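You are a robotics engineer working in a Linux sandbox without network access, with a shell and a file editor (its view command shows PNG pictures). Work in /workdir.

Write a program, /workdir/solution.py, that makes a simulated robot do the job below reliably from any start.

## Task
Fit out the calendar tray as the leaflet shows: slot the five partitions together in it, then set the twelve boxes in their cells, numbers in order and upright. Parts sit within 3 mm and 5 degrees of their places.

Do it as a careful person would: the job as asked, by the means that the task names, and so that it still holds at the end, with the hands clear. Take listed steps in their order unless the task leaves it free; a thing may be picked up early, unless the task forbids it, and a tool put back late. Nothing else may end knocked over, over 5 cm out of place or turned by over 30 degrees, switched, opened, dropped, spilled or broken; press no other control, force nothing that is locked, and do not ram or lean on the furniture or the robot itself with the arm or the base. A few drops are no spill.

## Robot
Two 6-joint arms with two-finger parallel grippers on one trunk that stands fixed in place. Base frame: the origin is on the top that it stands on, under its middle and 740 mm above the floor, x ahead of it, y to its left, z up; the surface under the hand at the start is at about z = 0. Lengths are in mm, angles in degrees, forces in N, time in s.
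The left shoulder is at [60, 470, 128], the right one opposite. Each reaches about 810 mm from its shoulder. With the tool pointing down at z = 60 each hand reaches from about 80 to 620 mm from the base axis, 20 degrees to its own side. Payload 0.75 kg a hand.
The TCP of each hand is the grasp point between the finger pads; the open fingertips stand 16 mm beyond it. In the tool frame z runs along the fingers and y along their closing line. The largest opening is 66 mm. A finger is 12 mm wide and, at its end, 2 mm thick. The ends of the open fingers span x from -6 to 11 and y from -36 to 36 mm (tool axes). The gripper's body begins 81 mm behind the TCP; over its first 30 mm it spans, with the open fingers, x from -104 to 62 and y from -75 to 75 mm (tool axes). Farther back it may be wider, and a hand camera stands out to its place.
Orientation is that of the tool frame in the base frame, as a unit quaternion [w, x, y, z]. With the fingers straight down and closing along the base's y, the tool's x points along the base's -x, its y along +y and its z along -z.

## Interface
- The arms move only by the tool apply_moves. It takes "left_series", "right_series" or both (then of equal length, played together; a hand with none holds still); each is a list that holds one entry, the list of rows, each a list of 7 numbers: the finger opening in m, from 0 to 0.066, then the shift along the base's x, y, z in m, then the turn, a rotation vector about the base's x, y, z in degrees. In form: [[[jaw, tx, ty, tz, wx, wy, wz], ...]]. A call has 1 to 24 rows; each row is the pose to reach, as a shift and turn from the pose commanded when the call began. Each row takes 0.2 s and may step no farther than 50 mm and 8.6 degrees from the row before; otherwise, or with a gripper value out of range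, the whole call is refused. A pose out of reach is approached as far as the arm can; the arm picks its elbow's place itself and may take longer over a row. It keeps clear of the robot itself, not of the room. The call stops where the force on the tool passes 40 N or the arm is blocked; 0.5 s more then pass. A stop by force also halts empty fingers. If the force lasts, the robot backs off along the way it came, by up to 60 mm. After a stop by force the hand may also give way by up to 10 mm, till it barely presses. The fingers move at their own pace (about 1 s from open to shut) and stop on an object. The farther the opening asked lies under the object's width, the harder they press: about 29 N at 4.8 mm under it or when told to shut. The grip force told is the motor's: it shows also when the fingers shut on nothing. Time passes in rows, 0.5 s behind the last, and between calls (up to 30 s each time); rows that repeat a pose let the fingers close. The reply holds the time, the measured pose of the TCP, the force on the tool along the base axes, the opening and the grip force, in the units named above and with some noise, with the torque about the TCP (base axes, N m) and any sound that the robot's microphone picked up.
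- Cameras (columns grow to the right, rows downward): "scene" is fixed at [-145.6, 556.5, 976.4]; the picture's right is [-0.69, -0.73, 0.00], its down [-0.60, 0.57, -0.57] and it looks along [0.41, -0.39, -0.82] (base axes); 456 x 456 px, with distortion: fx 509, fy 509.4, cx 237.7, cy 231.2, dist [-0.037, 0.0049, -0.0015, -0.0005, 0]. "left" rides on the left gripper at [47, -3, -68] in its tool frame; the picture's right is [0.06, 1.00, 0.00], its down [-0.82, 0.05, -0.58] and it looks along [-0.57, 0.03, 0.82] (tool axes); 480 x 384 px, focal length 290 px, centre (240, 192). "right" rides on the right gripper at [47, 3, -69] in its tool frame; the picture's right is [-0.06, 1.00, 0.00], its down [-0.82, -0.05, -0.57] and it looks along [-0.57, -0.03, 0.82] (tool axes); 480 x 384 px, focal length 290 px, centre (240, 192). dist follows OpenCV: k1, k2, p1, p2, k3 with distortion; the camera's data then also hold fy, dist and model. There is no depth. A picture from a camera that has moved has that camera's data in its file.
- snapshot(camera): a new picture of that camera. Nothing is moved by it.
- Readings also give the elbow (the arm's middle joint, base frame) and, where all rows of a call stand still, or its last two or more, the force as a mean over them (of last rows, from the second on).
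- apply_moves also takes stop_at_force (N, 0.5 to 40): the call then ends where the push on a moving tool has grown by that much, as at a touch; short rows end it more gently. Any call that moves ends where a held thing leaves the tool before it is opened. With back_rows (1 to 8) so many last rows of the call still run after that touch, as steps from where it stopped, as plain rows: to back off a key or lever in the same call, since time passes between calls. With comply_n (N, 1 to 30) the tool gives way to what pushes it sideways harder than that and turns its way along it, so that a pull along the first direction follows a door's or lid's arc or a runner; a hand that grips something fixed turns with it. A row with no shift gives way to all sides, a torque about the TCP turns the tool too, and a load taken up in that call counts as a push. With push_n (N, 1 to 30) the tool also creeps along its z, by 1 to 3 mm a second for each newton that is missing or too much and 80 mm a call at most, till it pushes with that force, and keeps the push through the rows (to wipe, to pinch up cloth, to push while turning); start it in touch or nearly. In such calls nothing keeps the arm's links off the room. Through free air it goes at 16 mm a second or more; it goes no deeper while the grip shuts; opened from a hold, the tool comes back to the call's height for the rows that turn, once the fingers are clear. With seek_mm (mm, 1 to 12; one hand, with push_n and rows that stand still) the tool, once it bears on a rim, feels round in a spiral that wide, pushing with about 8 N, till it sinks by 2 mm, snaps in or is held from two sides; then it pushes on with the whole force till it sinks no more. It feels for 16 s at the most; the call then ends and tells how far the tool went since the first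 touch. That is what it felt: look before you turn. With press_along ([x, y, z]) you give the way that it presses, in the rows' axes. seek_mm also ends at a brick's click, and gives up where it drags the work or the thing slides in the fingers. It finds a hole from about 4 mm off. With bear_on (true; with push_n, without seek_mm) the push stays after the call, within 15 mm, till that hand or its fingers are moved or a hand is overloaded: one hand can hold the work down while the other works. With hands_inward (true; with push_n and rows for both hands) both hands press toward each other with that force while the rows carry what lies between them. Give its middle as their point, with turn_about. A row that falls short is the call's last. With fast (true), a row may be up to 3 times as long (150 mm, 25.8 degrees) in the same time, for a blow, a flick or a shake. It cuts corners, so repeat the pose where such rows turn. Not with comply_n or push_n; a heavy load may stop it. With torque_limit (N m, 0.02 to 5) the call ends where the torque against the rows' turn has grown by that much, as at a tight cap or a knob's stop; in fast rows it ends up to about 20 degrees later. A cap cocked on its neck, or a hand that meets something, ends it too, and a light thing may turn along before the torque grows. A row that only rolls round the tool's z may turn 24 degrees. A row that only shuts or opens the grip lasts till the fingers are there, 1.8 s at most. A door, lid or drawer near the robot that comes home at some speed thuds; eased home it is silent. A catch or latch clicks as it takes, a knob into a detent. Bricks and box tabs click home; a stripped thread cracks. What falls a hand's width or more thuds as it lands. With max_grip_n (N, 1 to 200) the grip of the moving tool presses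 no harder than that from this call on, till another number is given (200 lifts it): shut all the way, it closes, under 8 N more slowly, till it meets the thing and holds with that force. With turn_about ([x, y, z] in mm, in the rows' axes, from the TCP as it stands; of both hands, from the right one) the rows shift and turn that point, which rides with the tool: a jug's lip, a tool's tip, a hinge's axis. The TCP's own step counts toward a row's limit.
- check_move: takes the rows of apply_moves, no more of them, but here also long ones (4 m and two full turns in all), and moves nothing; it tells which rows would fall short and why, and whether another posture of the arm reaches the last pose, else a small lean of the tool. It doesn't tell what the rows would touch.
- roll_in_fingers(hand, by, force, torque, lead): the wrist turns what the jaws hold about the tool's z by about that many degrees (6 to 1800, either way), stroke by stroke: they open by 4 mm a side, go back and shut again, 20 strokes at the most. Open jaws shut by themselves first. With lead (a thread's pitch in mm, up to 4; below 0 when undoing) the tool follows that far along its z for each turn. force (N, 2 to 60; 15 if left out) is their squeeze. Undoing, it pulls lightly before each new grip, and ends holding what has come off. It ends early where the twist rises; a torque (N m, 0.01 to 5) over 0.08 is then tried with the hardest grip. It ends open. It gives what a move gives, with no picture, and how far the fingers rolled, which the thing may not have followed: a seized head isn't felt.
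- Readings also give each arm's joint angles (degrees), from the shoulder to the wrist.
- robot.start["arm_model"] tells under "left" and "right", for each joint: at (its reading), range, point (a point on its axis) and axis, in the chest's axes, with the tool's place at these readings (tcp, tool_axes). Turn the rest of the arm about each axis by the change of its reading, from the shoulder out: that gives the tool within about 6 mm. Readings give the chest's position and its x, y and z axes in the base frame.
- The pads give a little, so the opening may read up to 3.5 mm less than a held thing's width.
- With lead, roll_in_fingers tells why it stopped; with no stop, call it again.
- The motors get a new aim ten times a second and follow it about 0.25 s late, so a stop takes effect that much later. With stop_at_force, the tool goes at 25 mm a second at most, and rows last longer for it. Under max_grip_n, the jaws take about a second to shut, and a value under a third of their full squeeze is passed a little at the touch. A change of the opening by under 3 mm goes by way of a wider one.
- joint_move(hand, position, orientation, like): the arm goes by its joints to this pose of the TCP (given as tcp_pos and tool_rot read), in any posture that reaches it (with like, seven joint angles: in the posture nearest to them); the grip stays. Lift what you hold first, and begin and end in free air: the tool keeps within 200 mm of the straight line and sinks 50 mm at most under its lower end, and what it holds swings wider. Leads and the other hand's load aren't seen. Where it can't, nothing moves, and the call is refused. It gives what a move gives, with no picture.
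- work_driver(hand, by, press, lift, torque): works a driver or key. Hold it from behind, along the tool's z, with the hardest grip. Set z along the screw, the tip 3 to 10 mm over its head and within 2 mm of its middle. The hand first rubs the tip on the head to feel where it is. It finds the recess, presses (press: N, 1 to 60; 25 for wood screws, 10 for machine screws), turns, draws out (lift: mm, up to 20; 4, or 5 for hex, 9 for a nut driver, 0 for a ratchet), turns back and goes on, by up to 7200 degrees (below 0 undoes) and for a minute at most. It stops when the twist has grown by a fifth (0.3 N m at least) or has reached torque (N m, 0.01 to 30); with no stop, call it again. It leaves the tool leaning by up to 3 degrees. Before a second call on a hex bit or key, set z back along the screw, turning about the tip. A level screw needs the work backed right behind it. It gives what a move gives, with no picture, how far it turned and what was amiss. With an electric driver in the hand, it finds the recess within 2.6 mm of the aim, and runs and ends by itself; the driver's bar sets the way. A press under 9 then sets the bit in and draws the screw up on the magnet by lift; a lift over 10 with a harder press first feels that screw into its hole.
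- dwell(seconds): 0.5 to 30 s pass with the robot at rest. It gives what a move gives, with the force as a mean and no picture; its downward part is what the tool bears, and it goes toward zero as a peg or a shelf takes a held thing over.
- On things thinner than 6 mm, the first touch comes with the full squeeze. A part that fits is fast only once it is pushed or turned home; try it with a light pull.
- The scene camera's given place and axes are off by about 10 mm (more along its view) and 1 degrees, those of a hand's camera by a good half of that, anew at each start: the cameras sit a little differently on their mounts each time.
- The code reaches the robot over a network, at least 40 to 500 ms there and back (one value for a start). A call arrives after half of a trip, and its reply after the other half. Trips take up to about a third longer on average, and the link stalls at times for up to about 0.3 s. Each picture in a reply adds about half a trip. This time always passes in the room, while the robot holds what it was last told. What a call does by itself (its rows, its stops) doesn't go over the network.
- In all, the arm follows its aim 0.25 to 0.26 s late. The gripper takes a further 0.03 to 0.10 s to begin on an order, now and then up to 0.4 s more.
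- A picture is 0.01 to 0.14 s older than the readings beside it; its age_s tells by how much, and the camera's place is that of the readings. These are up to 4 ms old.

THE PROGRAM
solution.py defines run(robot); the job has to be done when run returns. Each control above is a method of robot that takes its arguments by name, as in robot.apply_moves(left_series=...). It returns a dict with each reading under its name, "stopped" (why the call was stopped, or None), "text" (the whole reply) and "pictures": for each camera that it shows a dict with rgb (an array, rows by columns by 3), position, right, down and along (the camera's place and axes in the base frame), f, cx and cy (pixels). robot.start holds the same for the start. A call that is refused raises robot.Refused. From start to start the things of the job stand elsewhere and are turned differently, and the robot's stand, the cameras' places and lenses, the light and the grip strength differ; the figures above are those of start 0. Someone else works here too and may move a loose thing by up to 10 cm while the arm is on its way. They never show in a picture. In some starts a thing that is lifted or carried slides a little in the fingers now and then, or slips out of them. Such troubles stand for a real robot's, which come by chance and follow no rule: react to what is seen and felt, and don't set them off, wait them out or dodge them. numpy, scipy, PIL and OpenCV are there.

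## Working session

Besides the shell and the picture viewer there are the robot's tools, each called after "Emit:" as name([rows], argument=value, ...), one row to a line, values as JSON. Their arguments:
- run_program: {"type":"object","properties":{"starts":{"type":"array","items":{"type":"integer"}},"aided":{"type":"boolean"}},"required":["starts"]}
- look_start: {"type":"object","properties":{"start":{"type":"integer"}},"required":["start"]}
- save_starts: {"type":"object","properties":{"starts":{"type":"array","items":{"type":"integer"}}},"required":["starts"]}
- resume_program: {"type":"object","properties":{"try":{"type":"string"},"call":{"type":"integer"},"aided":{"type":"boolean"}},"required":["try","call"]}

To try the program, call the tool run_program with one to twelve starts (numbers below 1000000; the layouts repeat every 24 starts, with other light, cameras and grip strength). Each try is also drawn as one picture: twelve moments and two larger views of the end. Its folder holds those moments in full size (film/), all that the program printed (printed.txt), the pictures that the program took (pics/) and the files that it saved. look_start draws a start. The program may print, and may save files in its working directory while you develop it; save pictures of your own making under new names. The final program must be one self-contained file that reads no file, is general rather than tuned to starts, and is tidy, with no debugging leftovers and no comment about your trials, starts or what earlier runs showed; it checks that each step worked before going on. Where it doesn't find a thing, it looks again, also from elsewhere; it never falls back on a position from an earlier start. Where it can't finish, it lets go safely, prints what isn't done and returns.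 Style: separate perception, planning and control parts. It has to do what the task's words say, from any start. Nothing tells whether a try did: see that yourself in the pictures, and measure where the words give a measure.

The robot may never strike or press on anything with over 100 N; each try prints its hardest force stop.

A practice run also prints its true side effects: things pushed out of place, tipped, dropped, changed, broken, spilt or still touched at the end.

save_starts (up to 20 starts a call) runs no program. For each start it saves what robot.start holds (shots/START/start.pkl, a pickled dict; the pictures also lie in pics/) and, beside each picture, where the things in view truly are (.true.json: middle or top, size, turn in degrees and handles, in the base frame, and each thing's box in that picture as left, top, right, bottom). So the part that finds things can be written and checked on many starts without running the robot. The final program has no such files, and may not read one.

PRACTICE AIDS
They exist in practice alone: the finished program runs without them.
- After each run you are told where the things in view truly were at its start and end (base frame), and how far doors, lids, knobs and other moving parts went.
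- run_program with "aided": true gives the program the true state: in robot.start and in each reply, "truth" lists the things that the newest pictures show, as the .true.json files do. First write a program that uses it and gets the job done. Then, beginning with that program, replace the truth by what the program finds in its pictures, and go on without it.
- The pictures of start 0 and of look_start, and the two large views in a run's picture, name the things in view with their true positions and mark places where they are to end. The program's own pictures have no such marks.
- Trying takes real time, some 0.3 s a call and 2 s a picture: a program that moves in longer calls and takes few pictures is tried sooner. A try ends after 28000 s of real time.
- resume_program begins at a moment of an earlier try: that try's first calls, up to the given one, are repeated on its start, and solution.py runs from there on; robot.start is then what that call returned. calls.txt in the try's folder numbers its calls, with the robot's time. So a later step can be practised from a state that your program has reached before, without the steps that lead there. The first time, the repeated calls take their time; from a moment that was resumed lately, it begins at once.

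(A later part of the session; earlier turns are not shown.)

```bash
cd /workdir; cat src/c_fit.py src/d_find.py
```

```text
# =====================================================================================
# Perception: fitting solid models to the edges in pictures
# =====================================================================================

def colour_features(rgb):
    """Log brightness, red against blue, and green against both: differences ignore the light."""
    r, g, b = np.moveaxis(np.log(np.asarray(rgb, np.float32) + 12), -1, 0)
    return np.stack([(r + g + b) / 3, r - b, g - (r + b) / 2], axis=-1)


class Frame:
    """A pose that a fit may adjust; with a shape, a body that shows in pictures."""

    def __init__(self, placed, shape=None):
        self.pose = placed
        self.shape = shape


class View:
    """A picture, the frame that carries its camera, and the pixels that the robot covers."""

    def __init__(self, picture, carrier, mount, tint=0):
        self.carrier, self.mount, self.tint = carrier, mount, tint
        self.rgb = np.ascontiguousarray(picture["rgb"])
        self.focal, self.centre = picture["f"], np.array([picture["cx"], picture["cy"]]) - 0.5
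        self.smooth = cv2.GaussianBlur(self.rgb.astype(np.float32), (0, 0), 0.6)
        self.covered = np.zeros(self.rgb.shape[:2], np.uint8)

    @property
    def camera(self):
        return self.carrier.pose @ self.mount

    @cached_property
    def materials(self):
        """The likeliest material at each pixel."""
        features, misfits = colour_features(self.smooth) - self.tint, []
        for material in MATERIALS[:UNKNOWN]:
            vividness = np.abs(material - MATERIALS[GREY])[1:].max()
            tolerance = np.float32([0.35, 0.07 + 0.22 * vividness, 0.025 + 0.13 * vividness])
            misfits.append(np.square(features - material) @ tolerance ** -2 + 2 * np.log(tolerance).sum())
        return np.argmin(misfits, axis=0)

    def project(self, points):
        """Pixels and depths of points of the base frame."""
        local = apply(inverse(self.camera), points)
        depth = local[..., 2]
        return self.centre + self.focal * local[..., :2] / np.maximum(depth, 1)[..., None], depth

    def rays(self, pixels):
        """Directions through pixels, scaled to unit depth."""
        flat = (np.asarray(pixels, float) - self.centre) / self.focal
        return np.concatenate([flat, np.ones_like(flat[..., :1])], -1) @ self.camera[:3, :3].T

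    def at_height(self, pixels, height):
        origin, rays = self.camera[:3, 3], self.rays(pixels)
        return origin + rays * ((height - origin[2]) / np.minimum(rays[..., 2:], -1e-3))

    def shows(self, pixels, border=2):
        height, width = self.covered.shape
        u, v = np.moveaxis(np.rint(np.clip(pixels, -1, 9999)).astype(int), -1, 0)
        inside = (u >= border) & (u < width - border) & (v >= border) & (v < height - border)
        return inside & (self.covered[v.clip(0, height - 1), u.clip(0, width - 1)] == 0)

    def cover(self, placed, shape, margin):
        """Leaves out the pixels of these solids, and `margin` more around them."""
        for solid in shape:
            pixels, depth = self.project(apply(placed, solid.corners))
            if depth.max() > 1:
                hull = cv2.convexHull(np.rint(pixels.clip(-2e4, 2e4)).astype(np.int32))
                cv2.fillConvexPoly(self.covered, hull, 1)
                cv2.polylines(self.covered, [hull], True, 1, 2 * margin)

    def colours(self, pixels):
        """Interpolated colours at an array (rows, columns, 2) of pixels."""
        return cv2.remap(self.smooth, np.asarray(pixels, np.float32), None, cv2.INTER_LINEAR,
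                         borderMode=cv2.BORDER_REPLICATE)


Hits = namedtuple("Hits", "depth material normal body")


def cast_rays(view, pixels, bodies):
    """What the model holds at each pixel; the table where no body is."""
    origin, rays = view.camera[:3, 3], view.rays(pixels)
    hits = Hits(np.full(len(rays), 1e6), np.full(len(rays), WOOD),
                np.tile([0.0, 0.0, 1.0], (len(rays), 1)), np.full(len(rays), -1))
    for index, body in enumerate(bodies):
        start, turn = apply(inverse(body.pose), origin), body.pose[:3, :3]
        local = rays @ turn
        for solid in body.shape:
            corners, depth = view.project(apply(body.pose, solid.corners))
            if depth.max() < 1:
                continue
            near = np.arange(len(rays))
            if depth.min() > 1:
                (left, top), (right, bottom) = corners.min(0), corners.max(0)
                near = np.flatnonzero((pixels[:, 0] >= left) & (pixels[:, 0] <= right)
                                      & (pixels[:, 1] >= top) & (pixels[:, 1] <= bottom))
            if not len(near):
                continue
            slope = local[near] @ solid.normals.T
            slope[np.abs(slope) < 1e-9] = 1e-9
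            crossing = (solid.offsets - solid.normals @ start) / slope
            entries = np.where(slope < 0, crossing, -np.inf)
            entry, leave = entries.max(1), np.where(slope > 0, crossing, np.inf).min(1)
            struck = (entry > 0) & (entry < leave) & (entry < hits.depth[near])
            near = near[struck]
            hits.depth[near], hits.material[near], hits.body[near] = entry[struck], solid.material, index
            hits.normal[near] = solid.normals[entries[struck].argmax(1)] @ turn.T
    return hits


class EdgeSamples:
    """Points on the visible edges of a body in one view, with the picture's edges near each."""

    CANDIDATES = 4

    def __init__(self, view, body, scene, reach, spacing):
        self.view, self.body = view, body
        self._place_points(spacing)
        self._keep_visible(scene)
        self.found = np.zeros((len(self.points), self.CANDIDATES))
        self.quality = np.zeros_like(self.found)
        if len(self.points):
            self._search(reach)

    def _place_points(self, spacing):
        edges = np.concatenate([solid.edges for solid in self.body.shape])
        depth = self.view.project(apply(self.body.pose, edges))[1]
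        lengths = np.linalg.norm(edges[:, 1] - edges[:, 0], axis=1)
        counts = (lengths * self.view.focal / np.maximum(depth.mean(1), 60) / spacing).astype(int)
        self.edge = np.repeat(np.arange(len(edges)), counts)
        self.along = np.concatenate([(np.arange(count) + 0.5) / max(count, 1) for count in counts])
        direction = edges[self.edge, 1] - edges[self.edge, 0]
        self.points = edges[self.edge, 0] + direction * self.along[:, None]
        self.pixels, self.depth = self.view.project(apply(self.body.pose, self.points))
        tangent = self.view.project(apply(self.body.pose, self.points + unit(direction)))[0] - self.pixels
        self.normal = unit(tangent)[:, ::-1] * (1, -1)
        stretch = np.linalg.norm(tangent, axis=1)
        self.weight = np.minimum(1, stretch * self.depth / self.view.focal)
        from_end = np.minimum(self.along, 1 - self.along) * lengths[self.edge] * stretch
        self._keep((self.depth > 20) & (from_end > 1.5) & self.view.shows(self.pixels, 4))

    def _keep(self, chosen):
        for name in ("edge", "along", "points", "pixels", "depth", "normal", "weight"):
            setattr(self, name, getattr(self, name)[chosen])

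    def _keep_visible(self, scene):
        count, offsets = len(self.points), np.array([-0.05, 0.05, -2.0, 2.0])
        probes = self.pixels + offsets[:, None, None] * self.normal
        hits = cast_rays(self.view, probes.reshape(-1, 2), scene)
        depth, material, owner = (a.reshape(4, count) for a in (hits.depth, hits.material, hits.body))
        normal = hits.normal.reshape(4, count, 3)
        own = (owner[:2] == scene.index(self.body)) & (np.abs(depth[:2] - self.depth) < 1.0)
        visible = own.any(0) & (depth[:2].min(0) > self.depth - 1.0)
        crease = material[0] == material[1]
        folded = np.sum(normal[0] * normal[1], -1) < 0.8
        clean = (material[0] == material[2]) & (material[1] == material[3])
        clean &= ~crease | (np.sum(normal[:2] * normal[2:], -1).min(0) > 0.8)
        useful = ~crease | (folded & (material[0] != BLACK) & (material[0] != WOOD))
        chosen = visible & clean & useful & (material[:2] != UNKNOWN).all(0)
        self._keep(chosen)
        self.sides = material[:2, chosen].T
        self.crease = crease[chosen]
        self.weight = self.weight * np.where(self.crease, 0.5, 1.0)

    def _search(self, reach):
        """Finds the colour steps across each edge and rates them by the materials expected."""
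        offsets = np.arange(-reach - 2, reach + 3.0)
        line = self.pixels[:, None] + offsets[None, :, None] * self.normal[:, None]
        aside = self.normal[:, None, ::-1] * (1, -1)
        profile = sum(self.view.colours(line + k * aside) for k in (-1, 0, 1)) / 3
        features = colour_features(profile)
        step = features[:, 4:] - features[:, :-4]
        slope = np.linalg.norm(profile[:, 2:] - profile[:, :-2], axis=2)
        before, peak, after = slope[:, :-2], slope[:, 1:-1], slope[:, 2:]
        expected = (MATERIALS[self.sides[:, 1]] - MATERIALS[self.sides[:, 0]])[:, None]
        tolerance = np.array([0.4, 0.13, 0.08]) + np.array([0.15, 0.3, 0.3]) * np.abs(expected)
        fitting = np.sum(((step - expected) / tolerance) ** 2, -1)
        shadow = np.sum((step / np.array([0.6, 0.13, 0.08])) ** 2, -1)
        odds = np.clip(np.minimum(shadow, 9) - fitting + 1, -30, 30) / 2
        contrast = peak / (profile[:, 2:-2].mean(2) + 25)
        quality = np.clip((contrast - 0.03) / 0.12, 0, 1) / (1 + np.exp(-odds))
        quality *= (peak >= before) & (peak > after) & self.view.shows(line[:, 2:-2])
        place = offsets[2:-2] + 0.5 * (before - after) / np.minimum(before - 2 * peak + after, -1e-6)
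        best = np.argsort(-quality, axis=1)[:, :self.CANDIDATES]
        self.quality = np.take_along_axis(quality, best, 1)
        self.found = np.where(self.quality > 0, np.take_along_axis(place, best, 1), 0)

    def gradients(self):
        """How far each point moves across its edge, in pixels per mm of the base frame."""
        view = self.view
        inward = -np.sum(self.normal * (self.pixels - view.centre), 1) / view.focal
        return np.c_[self.normal, inward] * (view.focal / self.depth)[:, None] @ view.camera[:3, :3].T

    def jacobian(self, frame):
        gradient = self.gradients() @ frame.pose[:3, :3]
        local = apply(inverse(frame.pose) @ self.body.pose, self.points)
        return np.c_[gradient, np.cross(local, gradient) * RAD]

    def matched(self, within=1.0):
        """For each point, whether a fitting edge lies where the model has it."""
        return np.any((np.abs(self.found) < within) & (self.quality > 0.2), axis=1)


Prior = namedtuple("Prior", "frame expected covariance parent", defaults=[None])


class Fit:
    """Adjusts the frames that have priors till the chosen bodies' edges lie on the pictures'.

    `sights` lists (view, body, scene): the scene holds all bodies that may hide or back an edge.
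    """

    PIXEL_NOISE = 0.9
    CLUTTER = 0.12

    def __init__(self, sights, priors):
        self.sights, self.priors = sights, priors
        self.frames = list(dict.fromkeys(prior.frame for prior in priors))
        self.samples, self.covariance = [], None

    def _slot(self, frame):
        start = 6 * self.frames.index(frame)
        return slice(start, start + 6)

    def _prior_system(self):
        size = 6 * len(self.frames)
        stiffness, pull = np.zeros((size, size)), np.zeros(size)
        for frame, expected, covariance, parent in self.priors:
            relative = frame.pose if parent is None else inverse(parent.pose) @ frame.pose
            jacobian = np.zeros((6, size))
            jacobian[:, self._slot(frame)] = np.eye(6)
            if parent in self.frames:
                jacobian[:, self._slot(parent)] = -step_transfer(relative)
            weighted = jacobian.T @ np.linalg.inv(covariance)
            stiffness += weighted @ jacobian
            pull -= weighted @ step_between(expected, relative)
        return stiffness, pull

    def _measure(self, reach, spacing):
        self.samples = [EdgeSamples(*sight, reach, spacing) for sight in self.sights]
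        blocks = []
        for samples in self.samples:
            block = np.zeros((len(samples.points), 6 * len(self.frames)))
            for frame, sign in ((samples.body, 1), (samples.view.carrier, -1)):
                if frame in self.frames:
                    block[:, self._slot(frame)] += sign * samples.jacobian(frame)
            blocks.append(block)
        self._jacobian = np.concatenate(blocks)
        self._found, self._quality, self._weight = (
            np.concatenate([getattr(samples, name) for samples in self.samples])
            for name in ("found", "quality", "weight"))
        self._stiffness, self._pull = self._prior_system()

    def _support(self, step, blur):
        misses = self._found - (self._jacobian @ step)[:, None]
        return self._quality * np.exp(-0.5 * (misses / blur) ** 2)

    def _descend(self, step, blurs):
        for blur in blurs:
            support = self._support(step, blur)
            share = support / (support.sum(1, keepdims=True) + self.CLUTTER)
            share *= self._weight[:, None] / max(blur, self.PIXEL_NOISE) ** 2
            system = self._stiffness + self._jacobian.T @ (self._jacobian * share.sum(1)[:, None])
            step = np.linalg.solve(system, self._pull + self._jacobian.T @ (share * self._found).sum(1))
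        self.covariance = np.linalg.inv(system)
        return step

    def _merit(self, step):
        evidence = self._weight @ np.log1p(self._support(step, 1.0).max(1) / self.CLUTTER)
        return 0.5 * evidence - 0.5 * step @ self._stiffness @ step + self._pull @ step

    def _best_guesses(self, reach, blur, count=2500, kept=10):
        """The steps drawn from the priors under which most edges find a partner."""
        covariance = np.linalg.inv(self._stiffness)
        draws = np.random.default_rng(0).standard_normal((count, len(covariance)))
        draws[0] = 0
        steps = covariance @ self._pull + draws @ np.linalg.cholesky(covariance).T
        rows = np.arange(len(self._found))[::max(1, len(self._found) // 400)]
        grid = np.arange(-reach - 8, reach + 9.0)
        table = (self._quality[rows, :, None]
                 * np.exp(-0.5 * ((self._found[rows, :, None] - grid) / blur) ** 2)).max(1)
        moved = np.rint(steps @ self._jacobian[rows].T - grid[0]).astype(int).clip(0, len(grid) - 1)
        scores = table[np.arange(len(rows)), moved] @ self._weight[rows]
        return steps[np.argsort(-scores)[:kept]]

    def _move(self, step):
        for frame in self.frames:
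            frame.pose = nudged(frame.pose, step[self._slot(frame)])

    def run(self, reach):
        """`reach`: how many pixels the model may be off at the start."""
        rest = np.zeros(6 * len(self.frames))
        while reach > 4:
            self._measure(int(reach), 7)
            blur = max(1.5, reach / 8)
            blurs = np.geomspace(blur, 1, 7)
            guesses = [rest, *self._best_guesses(int(reach), blur)]
            self._move(max((self._descend(guess, blurs) for guess in guesses), key=self._merit))
            reach /= 3.5
        for blurs in ((1.5, 1.2, 1, 0.8, 0.8), (0.8, 0.6, 0.6, 0.6)):
            self._measure(4, 4)
            step = self._descend(rest, blurs)
            self._move(step)
        first = 0
        for samples in self.samples:
            last = first + len(samples.points)
            samples.found = samples.found - (self._jacobian[first:last] @ step)[:, None]
            first = last
        return self

    def agreement(self, body, view=None):
        """The share of a body's outline that the pictures confirm, and that outline's size."""
        chosen = [s for s in self.samples if s.body is body and view in (None, s.view)]
        total = sum(s.weight @ ~s.crease for s in chosen)
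        return sum(s.weight @ (s.matched() & ~s.crease) for s in chosen) / max(total, 1), total

    def spread_of(self, frame, parent=None):
        """The covariance of a frame's pose, relative to another one if that is given."""
        jacobian = np.zeros((6, len(self.covariance)))
        jacobian[:, self._slot(frame)] = np.eye(6)
        if parent in self.frames:
            jacobian[:, self._slot(parent)] = -step_transfer(inverse(parent.pose) @ frame.pose)
        return jacobian @ self.covariance @ jacobian.T



# =====================================================================================
# Perception: finding the fingers, the tray and the parts
# =====================================================================================

MAP_CORNER, MAP_STEP, MAP_SIZE = np.array([-40.0, -720.0]), 2.0, (380, 720)
LOOKS_LIKE = {GREY: (GREY, WHITE), WHITE: (GREY, WHITE), RED: (RED,), GREEN: (GREEN,), BLUE: (BLUE,)}


class Part(Frame):
    """A partition or a box."""

    def __init__(self, kind, placed):
        super().__init__(placed, kind.shape)
        self.kind = kind
        self.seat = None
        self.merit = self.agreement = 0.0

    @property
    def is_box(self):
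        return self.kind.colour != GREY

    @property
    def middle(self):
        return apply(self.pose, (0, 0, self.kind.size[2] / 2))


def locate_camera(pictures, nominal):
    """Where a camera sits in the tool's frame, from the open fingers' outline in its pictures."""
    blend = dict(pictures[0], rgb=np.mean([picture["rgb"] for picture in pictures], 0).astype(np.uint8))
    fingers, results = Frame(np.eye(4), finger_shape(WIDEST)), []
    for ahead in range(-18, 19, 6):
        camera = Frame(nudged(nominal, (0, 0, ahead, 0, 0, 0)))
        sights = [(View(blend, camera, np.eye(4)), fingers, [fingers])]
        Fit(sights, [Prior(camera, camera.pose, spread(3.5, 3.5, 3, 0.3, 0.3, 0.3))]).run(45)
        fit = Fit(sights, [Prior(camera, nominal, spread(3.5, 3.5, 7, 0.3, 0.3, 0.3))]).run(4)
        results.append((fit.agreement(fingers)[0], camera.pose))
    return max(results, key=lambda result: result[0])


def table_tint(pictures):
    """A camera's brightness and colour cast, from the wood in the part of its pictures under it."""
    features = np.concatenate([colour_features(cv2.blur(picture["rgb"], (3, 3))[:160:4, ::4]).reshape(-1, 3)
                               for picture in pictures])
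    woody = np.abs(features[:, 1] - np.percentile(features[:, 1], 65)) < 0.1
    return np.median(features[woody], axis=0) - MATERIALS[WOOD]


def from_above(view, values, height):
    """A picture's values laid out on the map of the table at a height; zero where it doesn't show."""
    lens = np.array([[view.focal, 0, view.centre[0]], [0, view.focal, view.centre[1]], [0, 0, 1]])
    plane = np.array([[MAP_STEP, 0, MAP_CORNER[0]], [0, MAP_STEP, MAP_CORNER[1]], [0, 0, height], [0, 0, 1]])
    laid = cv2.warpPerspective(np.float32(values * (view.covered == 0)), lens @ inverse(view.camera)[:3] @ plane,
                               MAP_SIZE, flags=cv2.INTER_LINEAR | cv2.WARP_INVERSE_MAP)
    near = np.zeros_like(laid)
    under = np.rint((view.camera[:2, 3] - MAP_CORNER) / MAP_STEP).astype(int)
    cv2.circle(near, under.tolist(), int(1.5 * view.camera[2, 3] / MAP_STEP), 1, -1)
    return laid * near


def footprints(view, colour, heights, closing=1):
    """The map's places over which a colour shows at all these heights."""
    shown = np.isin(view.materials, LOOKS_LIKE[colour])
    disc = cv2.getStructuringElement(cv2.MORPH_ELLIPSE, (closing, closing))
    layers = [cv2.morphologyEx(from_above(view, shown, height), cv2.MORPH_CLOSE, disc) for height in heights]
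    return np.uint8(np.min(layers, axis=0) > (0.3 if colour == GREY else 0.7))


def spot_tray(view):
    """The dark rectangle in a view that is most like the tray: its rating and pose."""
    evidence = np.select([view.materials == BLACK, view.materials == WOOD, view.materials == CREAM], [1, -1, 0], 0.2)
    laid = cv2.resize(from_above(view, evidence, RIM), None, fx=0.5, fy=0.5, interpolation=cv2.INTER_AREA)
    cells = np.moveaxis(np.mgrid[-44:45, -44:45][::-1], 0, -1) * 2 * MAP_STEP
    results = []
    for yaw in range(-180, 0, 6):
        beyond = np.max(np.abs(cells @ rotation((0, 0, yaw))[:2, :2]) - INSIDE / 2 - CARD, axis=-1)
        inside, around = beyond < 0, (beyond > 10) & (beyond < 35)
        pattern = np.float32(inside / inside.sum() - around / around.sum())
        _, rating, _, place = cv2.minMaxLoc(cv2.filter2D(laid, -1, pattern, borderType=cv2.BORDER_CONSTANT))
        results.append((rating, flat_pose(*(MAP_CORNER + (2 * np.array(place) + 0.5) * MAP_STEP), 0, yaw)))
    return max(results, key=lambda result: result[0])


def spot_boxes(view):
    """For each patch of a box's colour and size, the parts that it may be."""
    for colour, closing in itertools.product((RED, GREEN, BLUE, WHITE), (9, 3)):
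        patches = footprints(view, colour, (BOX_HEIGHT - 1, BOX_HEIGHT / 2), closing)
        patches = cv2.morphologyEx(patches, cv2.MORPH_OPEN, np.ones((3, 3)))
        for outline in cv2.findContours(patches, cv2.RETR_EXTERNAL, cv2.CHAIN_APPROX_SIMPLE)[0]:
            centre, sides, yaw = cv2.minAreaRect(outline)
            if 26 < MAP_STEP * min(sides) and MAP_STEP * max(sides) < 72:
                x, y = MAP_CORNER + MAP_STEP * np.array(centre)
                yield [Part(kind, flat_pose(x, y, 0, yaw + turn))
                       for kind in BOXES if kind.colour == colour for turn in (0, 90)]


def spot_partitions(view):
    """For each thin grey line, the partitions that it may be: either kind, from either end."""
    lines = footprints(view, GREY, RACK_FLOOR + np.array([14, 22, 30]))
    lines *= 1 - cv2.dilate(cv2.morphologyEx(lines, cv2.MORPH_OPEN, np.ones((9, 9))), np.ones((5, 5)))
    found = cv2.HoughLinesP(lines, 1, RAD, 40, minLineLength=100 / MAP_STEP, maxLineGap=14 / MAP_STEP)
    points = MAP_CORNER + MAP_STEP * np.argwhere(lines)[:, ::-1]
    ends = MAP_CORNER + MAP_STEP * np.reshape([] if found is None else found, (-1, 2, 2))
    for a, b in sorted(ends, key=lambda pair: -np.linalg.norm(pair[1] - pair[0])):
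        direction = unit(b - a)
        along, across = ((points - (a + b) / 2) @ np.c_[direction, direction[::-1] * (1, -1)]).T
        on_line = (np.abs(across) < 7) & (np.abs(along) < 170)
        if on_line.sum() > 40:
            own, points = points[on_line], points[~on_line]
            centre, direction = own.mean(0), np.linalg.eigh(np.cov(own.T))[1][:, 1]
            first, last = np.percentile((own - centre) @ direction, (0.5, 99.5))
            yaw = math.degrees(math.atan2(direction[1], direction[0]))
            yield [Part(kind, flat_pose(*(centre + direction * middle), RACK_FLOOR, yaw)) for kind in (LONG, SHORT)
                   for middle in (first + kind.size[0] / 2, last - kind.size[0] / 2)]


def seen_materials(view, part, scene):
    """The picture's materials where the model shows the part's body, and its knob; and mm^2 a sample."""
    corners, depth = view.project(apply(part.pose, np.concatenate([solid.corners for solid in part.shape])))
    low, high = corners.min(0).clip(0, 1000).astype(int), corners.max(0).clip(0, 1000).astype(int)
    step = max(1, round(math.sqrt(np.prod(high - low) / 4000)))
    pixels = np.mgrid[low[0]:high[0] + 1:step, low[1]:high[1] + 1:step].reshape(2, -1).T
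    pixels = pixels[view.shows(pixels)]
    hits, seen = cast_rays(view, pixels, scene), view.materials[pixels[:, 1], pixels[:, 0]]
    own = hits.body == scene.index(part)
    return (seen[own & (hits.material != WOOD)], seen[own & (hits.material == WOOD)],
            (step * depth.mean() / view.focal) ** 2)


def rate_part(view, part, scene, fit):
    """The merit is the area that the part explains, as far as its outline and its knob are confirmed."""
    body, knob, sample = seen_materials(view, part, scene)
    part.agreement, outline = fit.agreement(part, view)
    area = sample * (np.isin(body, LOOKS_LIKE[part.kind.colour]).sum() - np.sum(body == WOOD))
    knobbed = np.isin(knob, (WOOD, CREAM)).sum() / max(len(knob), 1) if part.is_box else 1
    part.merit = area * part.agreement ** 2 * min(1, knobbed / 0.9) ** 2 if outline > 15 else 0


def fit_part(view, part, others, leeway):
    """Fits a standing part that may be `leeway` mm off, and rates the result."""
    scene = [part, *others]
    along, yaw = (leeway, leeway) if part.is_box else (1.5 * leeway, leeway / 3)
    reach = 2.5 * leeway * view.focal / max(view.project(part.middle)[1], 60)
    fit = Fit([(view, part, scene)], [Prior(part, part.pose, spread(along, leeway, 2, 0.5, 0.5, yaw))])
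    rate_part(view, part, scene, fit.run(min(max(reach, 4), 40)))
    return part


def identify(view, options, others):
    """The option that explains the picture best; a box is also tried with its knob on the other side."""
    rated = [fit_part(view, part, others, leeway=4) for part in options]
    for part in [part for part in rated if part.is_box and part.agreement > 0.4]:
        rated.append(fit_part(view, Part(part.kind, part.pose @ flat_pose(0, 0, 0, 180)), others, leeway=0.5))
    return max(rated, key=lambda part: part.merit)


def shown_share(view, part):
    """The share of a part's extent that lies in the picture and beside the fingers."""
    grid = np.mgrid[-0.5:0.5:5j, -0.5:0.5:3j, 0:1:2j].reshape(3, -1).T * part.kind.size
    pixels, depth = view.project(apply(part.pose, grid))
    return np.mean(view.shows(pixels) & (depth > 20))


def overlap(a, b):
    """Whether two standing parts would be in each other's place."""
    outlines = [(part.pose[:2, 3].tolist(), (part.kind.size[:2] + (-8, -8 if part.is_box else 8)).tolist(),
                 yaw_of(part.pose)) for part in (a, b)]
    return cv2.rotatedRectangleIntersection(*outlines)[0] != cv2.INTERSECT_NONE


def credible(part):
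    return part.agreement > 0.55 and part.merit > (600 if part.is_box else 200)


def find_parts(views, known, tray):
    """The parts that the views show besides the known ones, each from its best view."""
    sightings = [(view, options) for view in views for options in (*spot_boxes(view), *spot_partitions(view))]

    def clearness(sighting):
        view, options = sighting
        distance = np.linalg.norm(options[0].middle - view.camera[:3, 3])
        return min(shown_share(view, part) for part in options) - distance / 1500

    found = []
    for view, options in sorted(sightings, key=clearness, reverse=True):
        if not any(overlap(options[-1], other) for other in known + found):
            part = identify(view, options, [tray, *known, *found])
            if credible(part) and not any(overlap(part, other) for other in known + found):
                found.append(part)
    return found
```

```bash
cd /workdir; cat src/e_calibration.py src/e_world.py src/f_kinematics.py
```

```text
# =====================================================================================
# Perception: where the hands truly are
# =====================================================================================

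class Calibration:
    """A Kalman filter over each arm's errors and the tray's pose, fed by pictures of the tray.

    An arm's errors: its base's pose, its joints' offsets, the sag of shoulder and elbow,
    the tool's pose on the wrist, and what is left at the posture of its latest picture.
    """

    ARM_SPREAD = np.array([2, 2, 2, 0.3, 0.3, 0.3, 1.3, 1.3, 1.6, 2.6, 1.6, 2.6, 1, 0.3,
                           0.7, 0.7, 0.7, 0.3, 0.3, 0.3, 0.5, 0.5, 0.5, 0.2, 0.2, 0.1])
    TRAY_SPREAD = np.array([15, 15, 0.3, 0.05, 0.05, 4])

    def __init__(self, kinematics):
        self.kinematics, count = kinematics, len(self.ARM_SPREAD)
        self.slots = {side: np.arange(count) + i * count for i, side in enumerate(kinematics)}
        self.covariance = spread(*self.ARM_SPREAD, *self.ARM_SPREAD, *self.TRAY_SPREAD)
        self.errors = np.zeros(2 * count)
        self.tray = Frame(np.eye(4), TRAY)
        for side in kinematics:
            position = self._jacobian(side, np.array([45, 10, 80, 0, 90, 45.0]), relative=False)[:3]
            gain = self.covariance @ position.T
            self.covariance -= gain @ np.linalg.solve(position @ gain + spread(4, 4, 4), gain.T)

    def _joint_errors(self, side, joints, errors):
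        upper = np.sin(RAD * (joints[..., 1:2] + self.kinematics[side].crank))
        fore = np.sin(RAD * (joints[..., 1:2] + joints[..., 2:3]))
        return errors[6:12] + errors[12] * 0.75 * (upper + fore) * np.eye(6)[1] + errors[13] * fore * np.eye(6)[2]

    def _mountings(self, side, errors):
        shoulder = pose(self.kinematics[side].shoulder)
        return nudged(shoulder, errors[:6]) @ inverse(shoulder), nudged(np.eye(4), errors[14:20] + errors[20:])

    def hand(self, side, joints, errors=None):
        """The tool's true pose at these readings of the joints."""
        errors = self.errors[self.slots[side]] if errors is None else errors
        base, tool = self._mountings(side, errors)
        return base @ self.kinematics[side].forward(joints + self._joint_errors(side, joints, errors)) @ tool

    def joints(self, side, hands):
        """The readings at which the tool truly has this pose, or these poses."""
        errors = self.errors[self.slots[side]]
        base, tool = self._mountings(side, errors)
        true = self.kinematics[side].solve(inverse(base) @ hands @ inverse(tool))
        return true - self._joint_errors(side, true - errors[6:12], errors)

    def _jacobian(self, side, joints, relative=True):
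        """How the errors move the hand, or move it against the tray."""
        errors, here = self.errors[self.slots[side]], self.hand(side, joints)
        jacobian = np.zeros((6, len(self.covariance)))
        for slot, change in zip(self.slots[side], 0.01 * np.eye(len(errors))):
            jacobian[:, slot] = step_between(here, self.hand(side, joints, errors + change)) / 0.01
        if relative:
            jacobian[:, -6:] = -step_transfer(inverse(self.tray.pose) @ here)
        return jacobian

    def expect(self, view):
        """Puts a view where the filter has it and gives the prior for fitting it to the tray."""
        local = self.slots[view.side][20:]
        self.errors[local] = self.covariance[local] = self.covariance[:, local] = 0
        self.covariance[local, local] = self.ARM_SPREAD[20:] ** 2
        view.carrier.pose = self.hand(view.side, view.joints)
        jacobian = self._jacobian(view.side, view.joints)
        return Prior(view.carrier, view.carrier.pose, jacobian @ self.covariance @ jacobian.T)

    def learn(self, view, fit):
        """Takes up what a fit has found about the hand's pose against the tray."""
        before, seen = self.covariance, inverse(self.tray.pose) @ view.carrier.pose
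        jacobian = self._jacobian(view.side, view.joints)
        expected = jacobian @ before @ jacobian.T
        gain = before @ jacobian.T @ np.linalg.inv(expected)
        for _ in range(3):
            step = gain @ step_between(self.hand(view.side, view.joints), self.tray.pose @ seen)
            self.errors += step[:-6]
            self.tray.pose = nudged(self.tray.pose, step[-6:])
        self.covariance = before - gain @ (expected - fit.spread_of(view.carrier)) @ gain.T

    def anchor(self):
        """Takes the tray's pose as exact from now on, so that all else is known against it."""
        shared = self.covariance[:, -6:]
        self.covariance = self.covariance - shared @ np.linalg.solve(shared[-6:], shared.T)


# =====================================================================================
# Perception: what is known of the table
# =====================================================================================

class World:
    """The tray, the leaflet, the parts and the hands, as the pictures so far have shown them."""

    def __init__(self, arms):
        self.arms = arms
        self.calibration = Calibration({arm.side: arm.kinematics for arm in arms})
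        self.tray, self.leaflet, self.parts = self.calibration.tray, None, []

    def hand(self, arm):
        return self.calibration.hand(arm.side, arm.joints)

    def place_of(self, seat):
        return self.tray.pose @ seat.pose

    def free_seats(self):
        return [seat for seat in SEATS if all(part.seat is not seat for part in self.parts)]

    def bodies(self):
        return [self.tray, *self.parts]

    def surroundings(self):
        """The leaflet, the wall behind it, the robot's mast and the arms' bases."""
        posts = [((0, 0), 24, 900), ((0, 0), 42, 100), *((arm.kinematics.shoulder, 60, 160) for arm in self.arms)]
        fixed = [Frame(np.eye(4), [block((at[0] - half, at[0] + half), (at[1] - half, at[1] + half), (0, top), BLACK)
                                   for at, half, top in posts])]
        if self.leaflet:
            foot = flat_pose(*self.leaflet.pose[:2, 3], 0, yaw_of(self.leaflet.pose))
            fixed += [Frame(self.leaflet.pose, [block((-210, 210), (0, 150), (0, 297), WHITE)]),
                      Frame(foot, [block((-900, 900), (205, 500), (0, 900), GREY)])]
        return fixed

    def bare_spots(self, part):
        """Places before and behind the tray with room for a box."""
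        obstacles = Obstacles([body for body in self.bodies() if body is not part] + self.surroundings())
        spots = apply(self.tray.pose, [(x, y, 10) for x in range(-200, 201, 25) for y in (-190, -165, -140, 140, 160)])
        return [spot[:2] for spot in spots if obstacles.distance(spot[None]) > 44]

    def view(self, arm, picture):
        """A hand's picture, without what the hands hide."""
        view = View(picture, Frame(self.hand(arm)), arm.mount, arm.tint)
        view.side, view.joints = arm.side, arm.joints
        view.cover(view.carrier.pose, finger_shape(arm.opening) + finger_mounts(arm.opening), 4)
        for other in self.arms:
            if other is not arm and view.project(self.hand(other)[:3, 3])[1] > 150:
                view.cover(self.hand(other), finger_shape(other.opening), 4)
        return view

    def refresh(self, views):
        for view in views:
            view.carrier.pose = self.calibration.hand(view.side, view.joints)

    def fittings(self):
        """The tray and the partitions in it: what the hands are measured against."""
        return [self.tray, *(part for part in self.parts if part.seat and not part.is_box)]

    def calibrate(self, view):
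        """Learns from a view of the tray where the hand is; tells whether the view confirmed the tray."""
        fit = Fit([(view, body, self.bodies()) for body in self.fittings()], [self.calibration.expect(view)]).run(45)
        agreement, outline = fit.agreement(self.tray)
        if agreement > 0.7 and outline > 60:
            self.calibration.learn(view, fit)
        self.refresh([view])
        return agreement > 0.7 and outline > 60

    def find_tray(self, views):
        spotted = sorted(((*spot_tray(view), view) for view in views), key=lambda spot: -spot[0])
        for index, (_, self.tray.pose, view) in enumerate(spotted[:6]):
            if self.calibrate(view):
                for rating, _, other in spotted[index + 1:]:
                    if rating > 0.8:
                        self.calibrate(other)
                return True
        return False

    def find_leaflet(self, views):
        leaflet = Frame(self.tray.pose @ pose((0, 205, 4), rotation((-30, 0, 0))), LEAFLET)
        prior = Prior(leaflet, leaflet.pose, spread(15, 15, 1, 2, 0.2, 3))
        Fit([(view, leaflet, [leaflet, *self.bodies()]) for view in views], [prior]).run(40)
        self.leaflet = leaflet

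    def follow(self, arm, views, leeway):
        """Fits the hands to the tray and the load to its hand, in which it may have slid by `leeway` mm."""
        part, scene = arm.load, self.bodies()
        priors = [self.calibration.expect(view) for view in views]
        part.pose = views[0].carrier.pose @ inverse(arm.grip)
        sliding = (spread(leeway, 0.4, leeway, 0.5 * leeway, 2 * leeway, 2 * leeway) if part.is_box
                   else spread(leeway, 0.3, leeway, 0.5, leeway, 0.3))
        transfer = step_transfer(inverse(arm.grip @ pose(PINCH)))
        priors.append(Prior(part, inverse(arm.grip), transfer @ sliding @ transfer.T, views[0].carrier))
        fit = Fit([(view, body, scene) for view in views for body in (part, *self.fittings())], priors)
        fit.run(min(8 * leeway, 40))
        return fit


# =====================================================================================
# Planning: the arms' kinematics
# =====================================================================================

DOWN = np.diag([-1.0, 1.0, -1.0])
MOVING_JOINTS = [0, 1, 3, 4, 5, 6]


def hand_pose(x, y, z, yaw, lean=0.0):
    """The fingers point down, or by `lean` toward where the camera looks; it looks toward `yaw`."""
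    return pose((x, y, z), rotation((0, 0, yaw)) @ rotation((0, -lean, 0)) @ DOWN)


class Kinematics:
    """Closed forms for one arm, with the elbow up. The left arm mirrors the right one."""

    def __init__(self, model, chest):
        points, tcp = np.array(model["point"]), np.array(model["tcp"])
        upper = points[3] - points[1]
        self.shoulder = points[1] + np.round(chest)
        self.lengths = [np.linalg.norm(v) for v in (upper, points[5] - points[3], tcp - points[5])]
        self.crank = math.degrees(math.atan2(math.hypot(*upper[:2]), upper[2])) - model["at"][1]
        self.mirror = np.diag([1.0, round(model["axis"][0][2]), 1.0])
        self.limits = np.array(model["range"], float)[MOVING_JOINTS]
        self.limits[2, 0] = 20

    def joint_places(self, joints):
        """Shoulder, elbow and wrist."""
        swing, upper, fore = RAD * np.array([joints[0], joints[1] + self.crank, joints[1] + joints[2]])
        radial = self.mirror @ (math.cos(swing), math.sin(swing), 0)
        links = [length * (radial * math.sin(angle) + (0, 0, math.cos(angle)))
                 for length, angle in zip(self.lengths, (upper, fore))]
        return np.cumsum([self.shoulder, *links], axis=0)

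    def forward(self, joints):
        turn = rotation((0, 0, joints[0])) @ rotation((0, joints[1] + joints[2], 0)) @ rotation((0, 0, joints[3]))
        turn = self.mirror @ turn @ rotation((0, joints[4], 0)) @ rotation((0, 0, joints[5])) @ self.mirror
        return pose(self.joint_places(joints)[2] + self.lengths[2] * turn[:, 2], turn)

    def solve(self, hands):
        """The joint angles for one pose of the tool or for many; NaN where it is too far."""
        upper, fore, tool = self.lengths
        wrist = (hands[..., :3, 3] - tool * hands[..., :3, 2] - self.shoulder) @ self.mirror
        turn = self.mirror @ hands[..., :3, :3] @ self.mirror
        x, y, z = np.moveaxis(wrist, -1, 0)
        span, swing, slope = np.linalg.norm(wrist, axis=-1), np.arctan2(y, x), np.arctan2(np.hypot(x, y), z)
        with np.errstate(invalid="ignore"):
            raised = slope - np.arccos((upper ** 2 + span ** 2 - fore ** 2) / (2 * upper * span))
            pitch = slope + np.arccos((fore ** 2 + span ** 2 - upper ** 2) / (2 * fore * span))
        c, s, cp, sp = np.cos(swing), np.sin(swing), np.cos(pitch), np.sin(pitch)
        forearm = np.stack([c * cp, s * cp, -sp, -s, c, 0 * c, c * sp, s * sp, cp], -1)
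        rest = forearm.reshape(turn.shape) @ turn
        shoulder = raised - self.crank * RAD
        return np.stack([swing, shoulder, pitch - shoulder, np.arctan2(rest[..., 1, 2], rest[..., 0, 2]),
                         np.arccos(rest[..., 2, 2].clip(-1, 1)),
                         np.arctan2(rest[..., 2, 1], -rest[..., 2, 0])], -1) / RAD

    def slack(self, joints):
        """How many degrees the joints stay within their ranges; negative where a pose is out of reach."""
        room = np.minimum(joints - self.limits[:, 0], self.limits[:, 1] - joints)
        room[..., 4] = np.minimum(room[..., 4], joints[..., 4] - 10)
        return np.nan_to_num(room.min(-1), nan=-99)

    def sweep(self, start, goal, shares):
        """Poses on the way between two: the tool swings round the shoulder and turns as the joints would."""
        ends = np.array([start, goal])
        joints = self.solve(ends)
        x, y, z = (ends[:, :3, 3] - self.shoulder).T
        states = np.c_[np.hypot(x, y), np.arctan2(y, x), z, joints]
        return [pose(self.shoulder + (radius * math.cos(angle), radius * math.sin(angle), height),
                     self.forward(between)[:3, :3])
                for radius, angle, height, *between in states[0] + np.outer(shares, states[1] - states[0])]
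```

```bash
cd /workdir; cat src/g_planning.py src/h_control.py
```

```text
# =====================================================================================
# Planning: grips, routes and viewpoints
# =====================================================================================

PINCH = np.array([3.0, 0.0, 9.0])
TRAVEL_HEIGHT = 82.0
CLUTTER_HEIGHT = FLOOR + KNOB_TOP
ROW_SHIFT, ROW_TURN = 42.0, 7.5

Grips = namedtuple("Grips", "hands costs")
Move = namedtuple("Move", "arm grip target seat")


def open_for(kind):
    """The opening with which the fingers come and go."""
    return 18.0 if kind.colour == GREY else 32.0


def grips_of(kind):
    """The hand's poses in a part's frame: on a box's knob, or on a partition's upper edge."""
    leans = range(-30, 31, 5)
    if kind.colour == GREY:
        spots = (-45, -30, -15, 15, 30, 45) if kind is LONG else (-50, -6, 0, 6, 50)
        options = [(x, 0, CARD_HEIGHT - 6, yaw, lean) for x in spots for yaw in (0, 180) for lean in leans]
    else:
        options = [(0, KNOB_AT, KNOB_TOP - 7 + abs(lean) / 25, yaw, lean) for yaw in range(0, 360, 10) for lean in leans]
    return Grips(np.array([hand_pose(*option) @ pose(-PINCH) for option in options]),
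                 np.array([(x / 40) ** 2 + ((lean + 5) / 15) ** 2 for x, _, _, _, lean in options]))


def edge_points(shape, spacing):
    edges = np.concatenate([solid.edges for solid in shape])
    return np.concatenate([np.linspace(a, b, 2 + int(np.linalg.norm(b - a) / spacing))[:-1] for a, b in edges])


def in_rows(way):
    """Cuts a way, given as a function of the shares done, into steps that fit a row each."""
    trial = way(np.linspace(0, 1, 7))
    steps = np.array([difference(a, b) for a, b in zip(trial, trial[1:])]).reshape(-1, 2, 3)
    count = math.ceil(len(steps) * np.max(np.linalg.norm(steps, axis=2) / (ROW_SHIFT, ROW_TURN)) + 1e-6)
    return way(np.arange(1, count + 1) / count)


def straight(start, goal, pace=ROW_SHIFT):
    """The rows from one pose to another, `pace` mm long at most and with turns to match."""
    change = difference(start, goal)
    limits = pace, min(ROW_TURN, pace / 3)
    count = max(1, math.ceil(np.max(np.linalg.norm(change.reshape(2, 3), axis=1) / limits)))
    return [displaced(start, change * (i + 1) / count) for i in range(count)]


def entry_path(kind, target, toward):
    """A part's poses on its way into the tray, the first just over it and the last well inside.

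    It goes in with one end or corner first, a little short of the wall, then leans on
    that wall and comes level, so that the wall and not the aim decides where it lands.
    """
    box = kind.colour != GREY
    way = np.sign(apply(inverse(target), toward)) * (1, box, 0)
    tilt, short_by, lean_on, depth = (6, 2.0, 3.0, 4.0) if box else (math.degrees(12 / kind.size[0]), 1.2, 2.5, 6.0)
    lip = CARD_HEIGHT if box else RIM - FLOOR
    stages = [(-short_by, lip + 4, 1), (-short_by, lip - 2, 1), (lean_on, lip - depth, 1),
              (lean_on, lip - depth - 2, 0), (lean_on / 2, lip - depth - 8, 0)]
    axis = np.cross((0, 0, 1), unit(way))
    return [target @ pose(way * along + (0, 0, height)) @ turned_about(way * kind.size / 2, axis * tilt * share)
            for along, height, share in stages]


class Obstacles:
    """The faces of many convex solids, to measure how far points keep from them."""

    def __init__(self, bodies):
        solids = [(body.pose, solid) for body in bodies for solid in body.shape]
        self.normals = np.concatenate([solid.normals @ placed[:3, :3].T for placed, solid in solids])
        self.offsets = np.concatenate([solid.offsets + solid.normals @ placed[:3, :3].T @ placed[:3, 3]
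                                       for placed, solid in solids])
        self.starts = np.cumsum([0] + [len(solid.offsets) for _, solid in solids[:-1]])

    def distance(self, points):
        return np.maximum.reduceat(points @ self.normals.T - self.offsets, self.starts, axis=1).min()


class Planner:
    """Chooses how the arms take, carry and watch the parts. All poses are true ones."""

    BODY_POINTS = edge_points(GRIPPER_BODY, 30)

    def __init__(self, arms, world):
        self.arms, self.world = arms, world
        self.grips = {kind: grips_of(kind) for kind in (LONG, SHORT, *BOXES)}

    def _slack(self, arm, hands):
        return arm.kinematics.slack(self.world.calibration.joints(arm.side, hands))

    def _obstacles(self, arm, beside=None, hands=()):
        """All that an arm must keep clear of, save one part; `hands` are poses of the other hand."""
        bodies = [body for body in self.world.bodies() if body not in (beside, arm.load)]
        gripper = GRIPPER_BODY + finger_shape(WIDEST)
        return Obstacles(bodies + self.world.surroundings() + [Frame(hand, gripper) for hand in hands])

    def _room(self, arm, hand, points, obstacles):
        """How far the given points of the hand, and with a margin the bulk of the arm, keep clear."""
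        body = apply(hand, self.BODY_POINTS)
        forearm = np.linspace(*arm.kinematics.joint_places(arm.kinematics.solve(hand))[1:], 6)
        return min(obstacles.distance(apply(hand, points)), obstacles.distance(body) - 8,
                   body[:, 2].min() - CLUTTER_HEIGHT - 8, obstacles.distance(forearm) - 50)

    def _costs(self, arm, kind, places):
        """For each of these places of a part and each grip, how awkward it is; infinite if out of reach."""
        grips = self.grips[kind]
        hands = np.asarray(places)[:, None] @ grips.hands
        slack = np.minimum(self._slack(arm, hands), self._slack(arm, raised(hands, TRAVEL_HEIGHT)))
        return np.where(slack > 3, grips.costs / 2 + 2 * np.exp(-slack / 8), np.inf)

    def _leg(self, part, start, target):
        """The best cost, arm and grip that take a part from one place to another; None if there is none."""
        costs = np.array([self._costs(arm, part.kind, [start, target]).sum(0) for arm in self.arms])
        fingers = edge_points(finger_shape(open_for(part.kind)), 5)
        obstacles = self._obstacles(self.arms[0], beside=part)
        for side, index in zip(*np.unravel_index(np.argsort(costs, axis=None), costs.shape)):
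            arm, grip = self.arms[side], self.grips[part.kind].hands[index]
            if np.isinf(costs[side, index]):
                break
            if all(self._room(arm, place @ grip, fingers, obstacles) > 2.5 for place in (start, target)):
                return costs[side, index], arm, grip
        return None

    def _stopovers(self, part, seat):
        """Where a part may wait for a new grip: a partition in free grooves, a box on the bare table."""
        if not part.is_box:
            return [(self.world.place_of(other), other) for other in self.world.free_seats()
                    if other.kind is part.kind and other is not seat and other is not part.seat]
        return [(flat_pose(x, y, 0, yaw), None) for x, y in self.world.bare_spots(part) for yaw in range(0, 360, 30)]

    def next_move(self, part, seat):
        """Takes a part to its seat if one easy grip does it, or else to a stopover; None if nothing does."""
        target = self.world.place_of(seat)
        direct = self._leg(part, part.pose, target)
        best, bar = (Move(*direct[1:], target, seat), direct[0] - 3) if direct else (None, np.inf)
        stopovers = self._stopovers(part, seat) if bar > 0 else []
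        if stopovers:
            places = [part.pose, target] + [place for place, _ in stopovers]
            costs = np.array([self._costs(arm, part.kind, places) for arm in self.arms])
            totals = sum((costs[:, end, None] + costs[:, 2:]).min((0, 2)) for end in (0, 1))
            totals += [np.linalg.norm(place[:2, 3] - target[:2, 3]) / 1000 for place, _ in stopovers]
            for index in np.argsort(totals)[:40]:
                if totals[index] >= bar:
                    break
                place, groove = stopovers[index]
                first, second = self._leg(part, part.pose, place), self._leg(part, place, target)
                if first and second and first[0] + second[0] < bar:
                    return Move(*first[1:], place, groove)
        return best

    def _carried_points(self, arm):
        points = edge_points(finger_shape(arm.opening), 12)
        if arm.load:
            points = np.vstack([points, apply(inverse(arm.grip), edge_points(arm.load.shape[:1], 20)),
                                apply(inverse(arm.grip), edge_points(arm.load.shape, 300))])
        return points

    def aloft(self, arm, hand, height=TRAVEL_HEIGHT):
        """The pose lifted, if need be, till the fingers and their load are at this height."""
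        return raised(hand, max(0, height - apply(hand, self._carried_points(arm))[:, 2].min()))

    def route(self, arm, goal):
        """The rows that lift the hand, take it over everything and lower it to the goal; None if blocked."""
        kinematics, start, points = arm.kinematics, self.world.hand(arm), self._carried_points(arm)
        obstacles = self._obstacles(arm, hands=[self.world.hand(other) for other in self.arms if other is not arm])
        for extra, by_hub in itertools.product((0, 30, 70), (False, True)):
            first, last = (self.aloft(arm, hand, TRAVEL_HEIGHT + extra) for hand in (start, goal))
            corners = [first, *(self._at_hub(arm, hand) for hand in (first, last) if by_hub), last]
            if np.isnan(kinematics.solve(np.array(corners))).any():
                continue
            over = [hand for a, b in zip(corners, corners[1:])
                    for hand in in_rows(lambda shares: kinematics.sweep(a, b, shares))]
            needed = min(12, *(self._room(arm, hand, points, obstacles) - 2 for hand in (first, last)))
            if (self._slack(arm, np.array(over)).min() > min(0, self._slack(arm, start)) - 1
                    and all(self._room(arm, hand, points, obstacles) > max(needed, 0) for hand in over)):
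                return straight(start, first) + over + straight(last, goal)
        return None

    @staticmethod
    def _at_hub(arm, hand):
        """The hand as it is turned on the wrist, drawn back to the open space before the shoulder."""
        joints = arm.kinematics.solve(hand)
        hub = arm.kinematics.forward(np.array([35, 0, 85, *joints[3:]]))
        return raised(hub, max(hand[2, 3], 170) - hub[2, 3])

    def viewpoint(self, arm, point, options, hands=()):
        """The first of the options (bearing, slope, distance) from which an open hand can look at a point."""
        obstacles, fingers = self._obstacles(arm, hands=hands), edge_points(finger_shape(WIDEST), 12)
        for bearing, slope, distance in options:
            turn = hand_pose(0, 0, 0, bearing, 72 - slope)[:3, :3]
            camera = point - distance * rotation((0, 0, bearing)) @ rotation((0, slope, 0))[:, 0]
            hand = pose(camera - turn @ arm.mount[:3, 3], turn)
            if (self._slack(arm, hand) > 8 and self.aloft(arm, hand)[2, 3] == hand[2, 3]
                    and self._room(arm, hand, fingers, obstacles) > 25):
                yield hand


# =====================================================================================
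# Control
# =====================================================================================

def tool_pose(reply, side):
    w, x, y, z = reply[f"{side}_tool_rot"]
    return pose(reply[f"{side}_tcp_pos"], Rotation.from_quat([x, y, z, w]).as_matrix())


def camera_pose(picture):
    axes = np.array([picture["right"], picture["down"], picture["along"]]).T
    return pose(picture["position"], Rotation.from_matrix(axes).as_matrix())


class Arm:
    """One arm: what it reads, where it is meant to be, what it was told for that, and what it holds."""

    def __init__(self, side, start):
        self.side, self.sign = side, 1 if side == "right" else -1
        self.kinematics = Kinematics(start["arm_model"][side], start["chest position"])
        self.read, self.opening = tool_pose(start, side), start[f"{side}_opening"]
        self.given_mount = inverse(self.read) @ camera_pose(start["pictures"][side])
        self.mount, self.tint = self.given_mount, 0
        self.jaw, self.heading, self.bias = WIDEST, np.zeros(6), np.zeros(6)
        self.load = self.grip = None
        self.resume()

    @property
    def joints(self):
        return self.kinematics.solve(self.read)

    def resume(self):
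        """Goes on from where the arm stands, when its last command isn't known."""
        self.meant = self.read
        self.told = self.command_for(self.read)

    def command_for(self, goal):
        """The command under which the arm moves on to a pose, in spite of its joints' sag and friction."""
        joints = self.kinematics.solve(goal)
        change = joints - self.kinematics.solve(self.meant)
        self.meant, self.heading = goal, np.where(np.abs(change) > 0.03, np.sign(change), self.heading)
        lever = math.sin(RAD * (joints[1] + self.kinematics.crank)) + math.sin(RAD * (joints[1] + joints[2]))
        sag = np.array([0, 0.9 * lever - 0.1, 0.33, 0, 0.05, 0])
        play = np.array([0.1, 0.23 + 0.6 * lever, 0.45, 0.12, 0.18, 0.15])
        return displaced(self.kinematics.forward(joints - sag + play * self.heading), self.bias)

    def learn_bias(self, gain):
        """Takes up a share of the miss that the arm shows in free air."""
        miss = gain * difference(self.read, self.meant)
        self.bias, self.meant = self.bias + miss, displaced(self.meant, -miss)

    def row(self, command):
        change = difference(self.told, command)
        return [self.jaw / 1000, *(change[:3] / 1000).tolist(), *change[3:].tolist()]


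class Driver:
    """Moves the arms and takes the pictures."""

    ROWS_A_CALL = 20

    def __init__(self, robot, world):
        self.robot, self.world = robot, world

    def snapshot(self, arm):
        picture = self.robot.snapshot(camera=arm.side)["pictures"][arm.side]
        arm.read = camera_pose(picture) @ inverse(arm.given_mount)
        return picture

    def look(self, arm):
        return self.world.view(arm, self.snapshot(arm))

    def _play(self, paths, **options):
        """Runs arms through poses in terms of their readings; gives the reason if that was stopped."""
        commands = {}
        for arm, path in paths.items():
            corners = [arm.told, *(arm.command_for(goal) for goal in path)]
            commands[arm] = [row for a, b in zip(corners, corners[1:]) for row in straight(a, b)]
        count = max(len(rows) for rows in commands.values())
        for first in range(0, count, self.ROWS_A_CALL):
            series = {}
            for arm, rows in commands.items():
                rows = (rows + rows[-1:] * count)[first:min(first + self.ROWS_A_CALL, count)]
                series[f"{arm.side}_series"], arm.told = [[arm.row(row) for row in rows]], rows[-1]
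            reply = self.robot.apply_moves(**series, **options)
            for arm in self.world.arms:
                arm.read, arm.opening = tool_pose(reply, arm.side), reply[f"{arm.side}_opening"]
            if reply["stopped"]:
                for arm in paths:
                    arm.resume()
                return reply["stopped"]
        return None

    def _reading_for(self, arm, hand):
        return arm.kinematics.forward(self.world.calibration.joints(arm.side, hand))

    def meant(self, arm):
        """The true pose that the hand is meant to have."""
        return self.world.calibration.hand(arm.side, arm.kinematics.solve(arm.meant))

    def travel(self, routes):
        """Takes arms through free air along routes of true poses."""
        stopped = self._play({arm: [self._reading_for(arm, hand) for hand in route + route[-1:]]
                              for arm, route in routes.items()})
        for arm in routes:
            arm.learn_bias(0.8)
        return stopped

    def glide(self, arm, hands, pace=3.0, **options):
        """Takes a hand through true poses by `pace` mm a row; it may bear on things."""
        corners = [arm.meant, *(self._reading_for(arm, hand) for hand in hands)]
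        rows = [row for a, b in zip(corners, corners[1:]) for row in straight(a, b, pace)]
        return self._play({arm: rows}, **options)

    def home_in(self, arm, hand, heights):
        """Comes down over a true pose through these heights, and corrects the aim at each."""
        for height in heights:
            stopped = self.glide(arm, [raised(hand, height)])
            if stopped:
                return stopped
            arm.learn_bias(0.6)
        return None

    def set_jaw(self, arm, opening):
        arm.jaw = opening
        return self._play({arm: [arm.meant] * 3})
```

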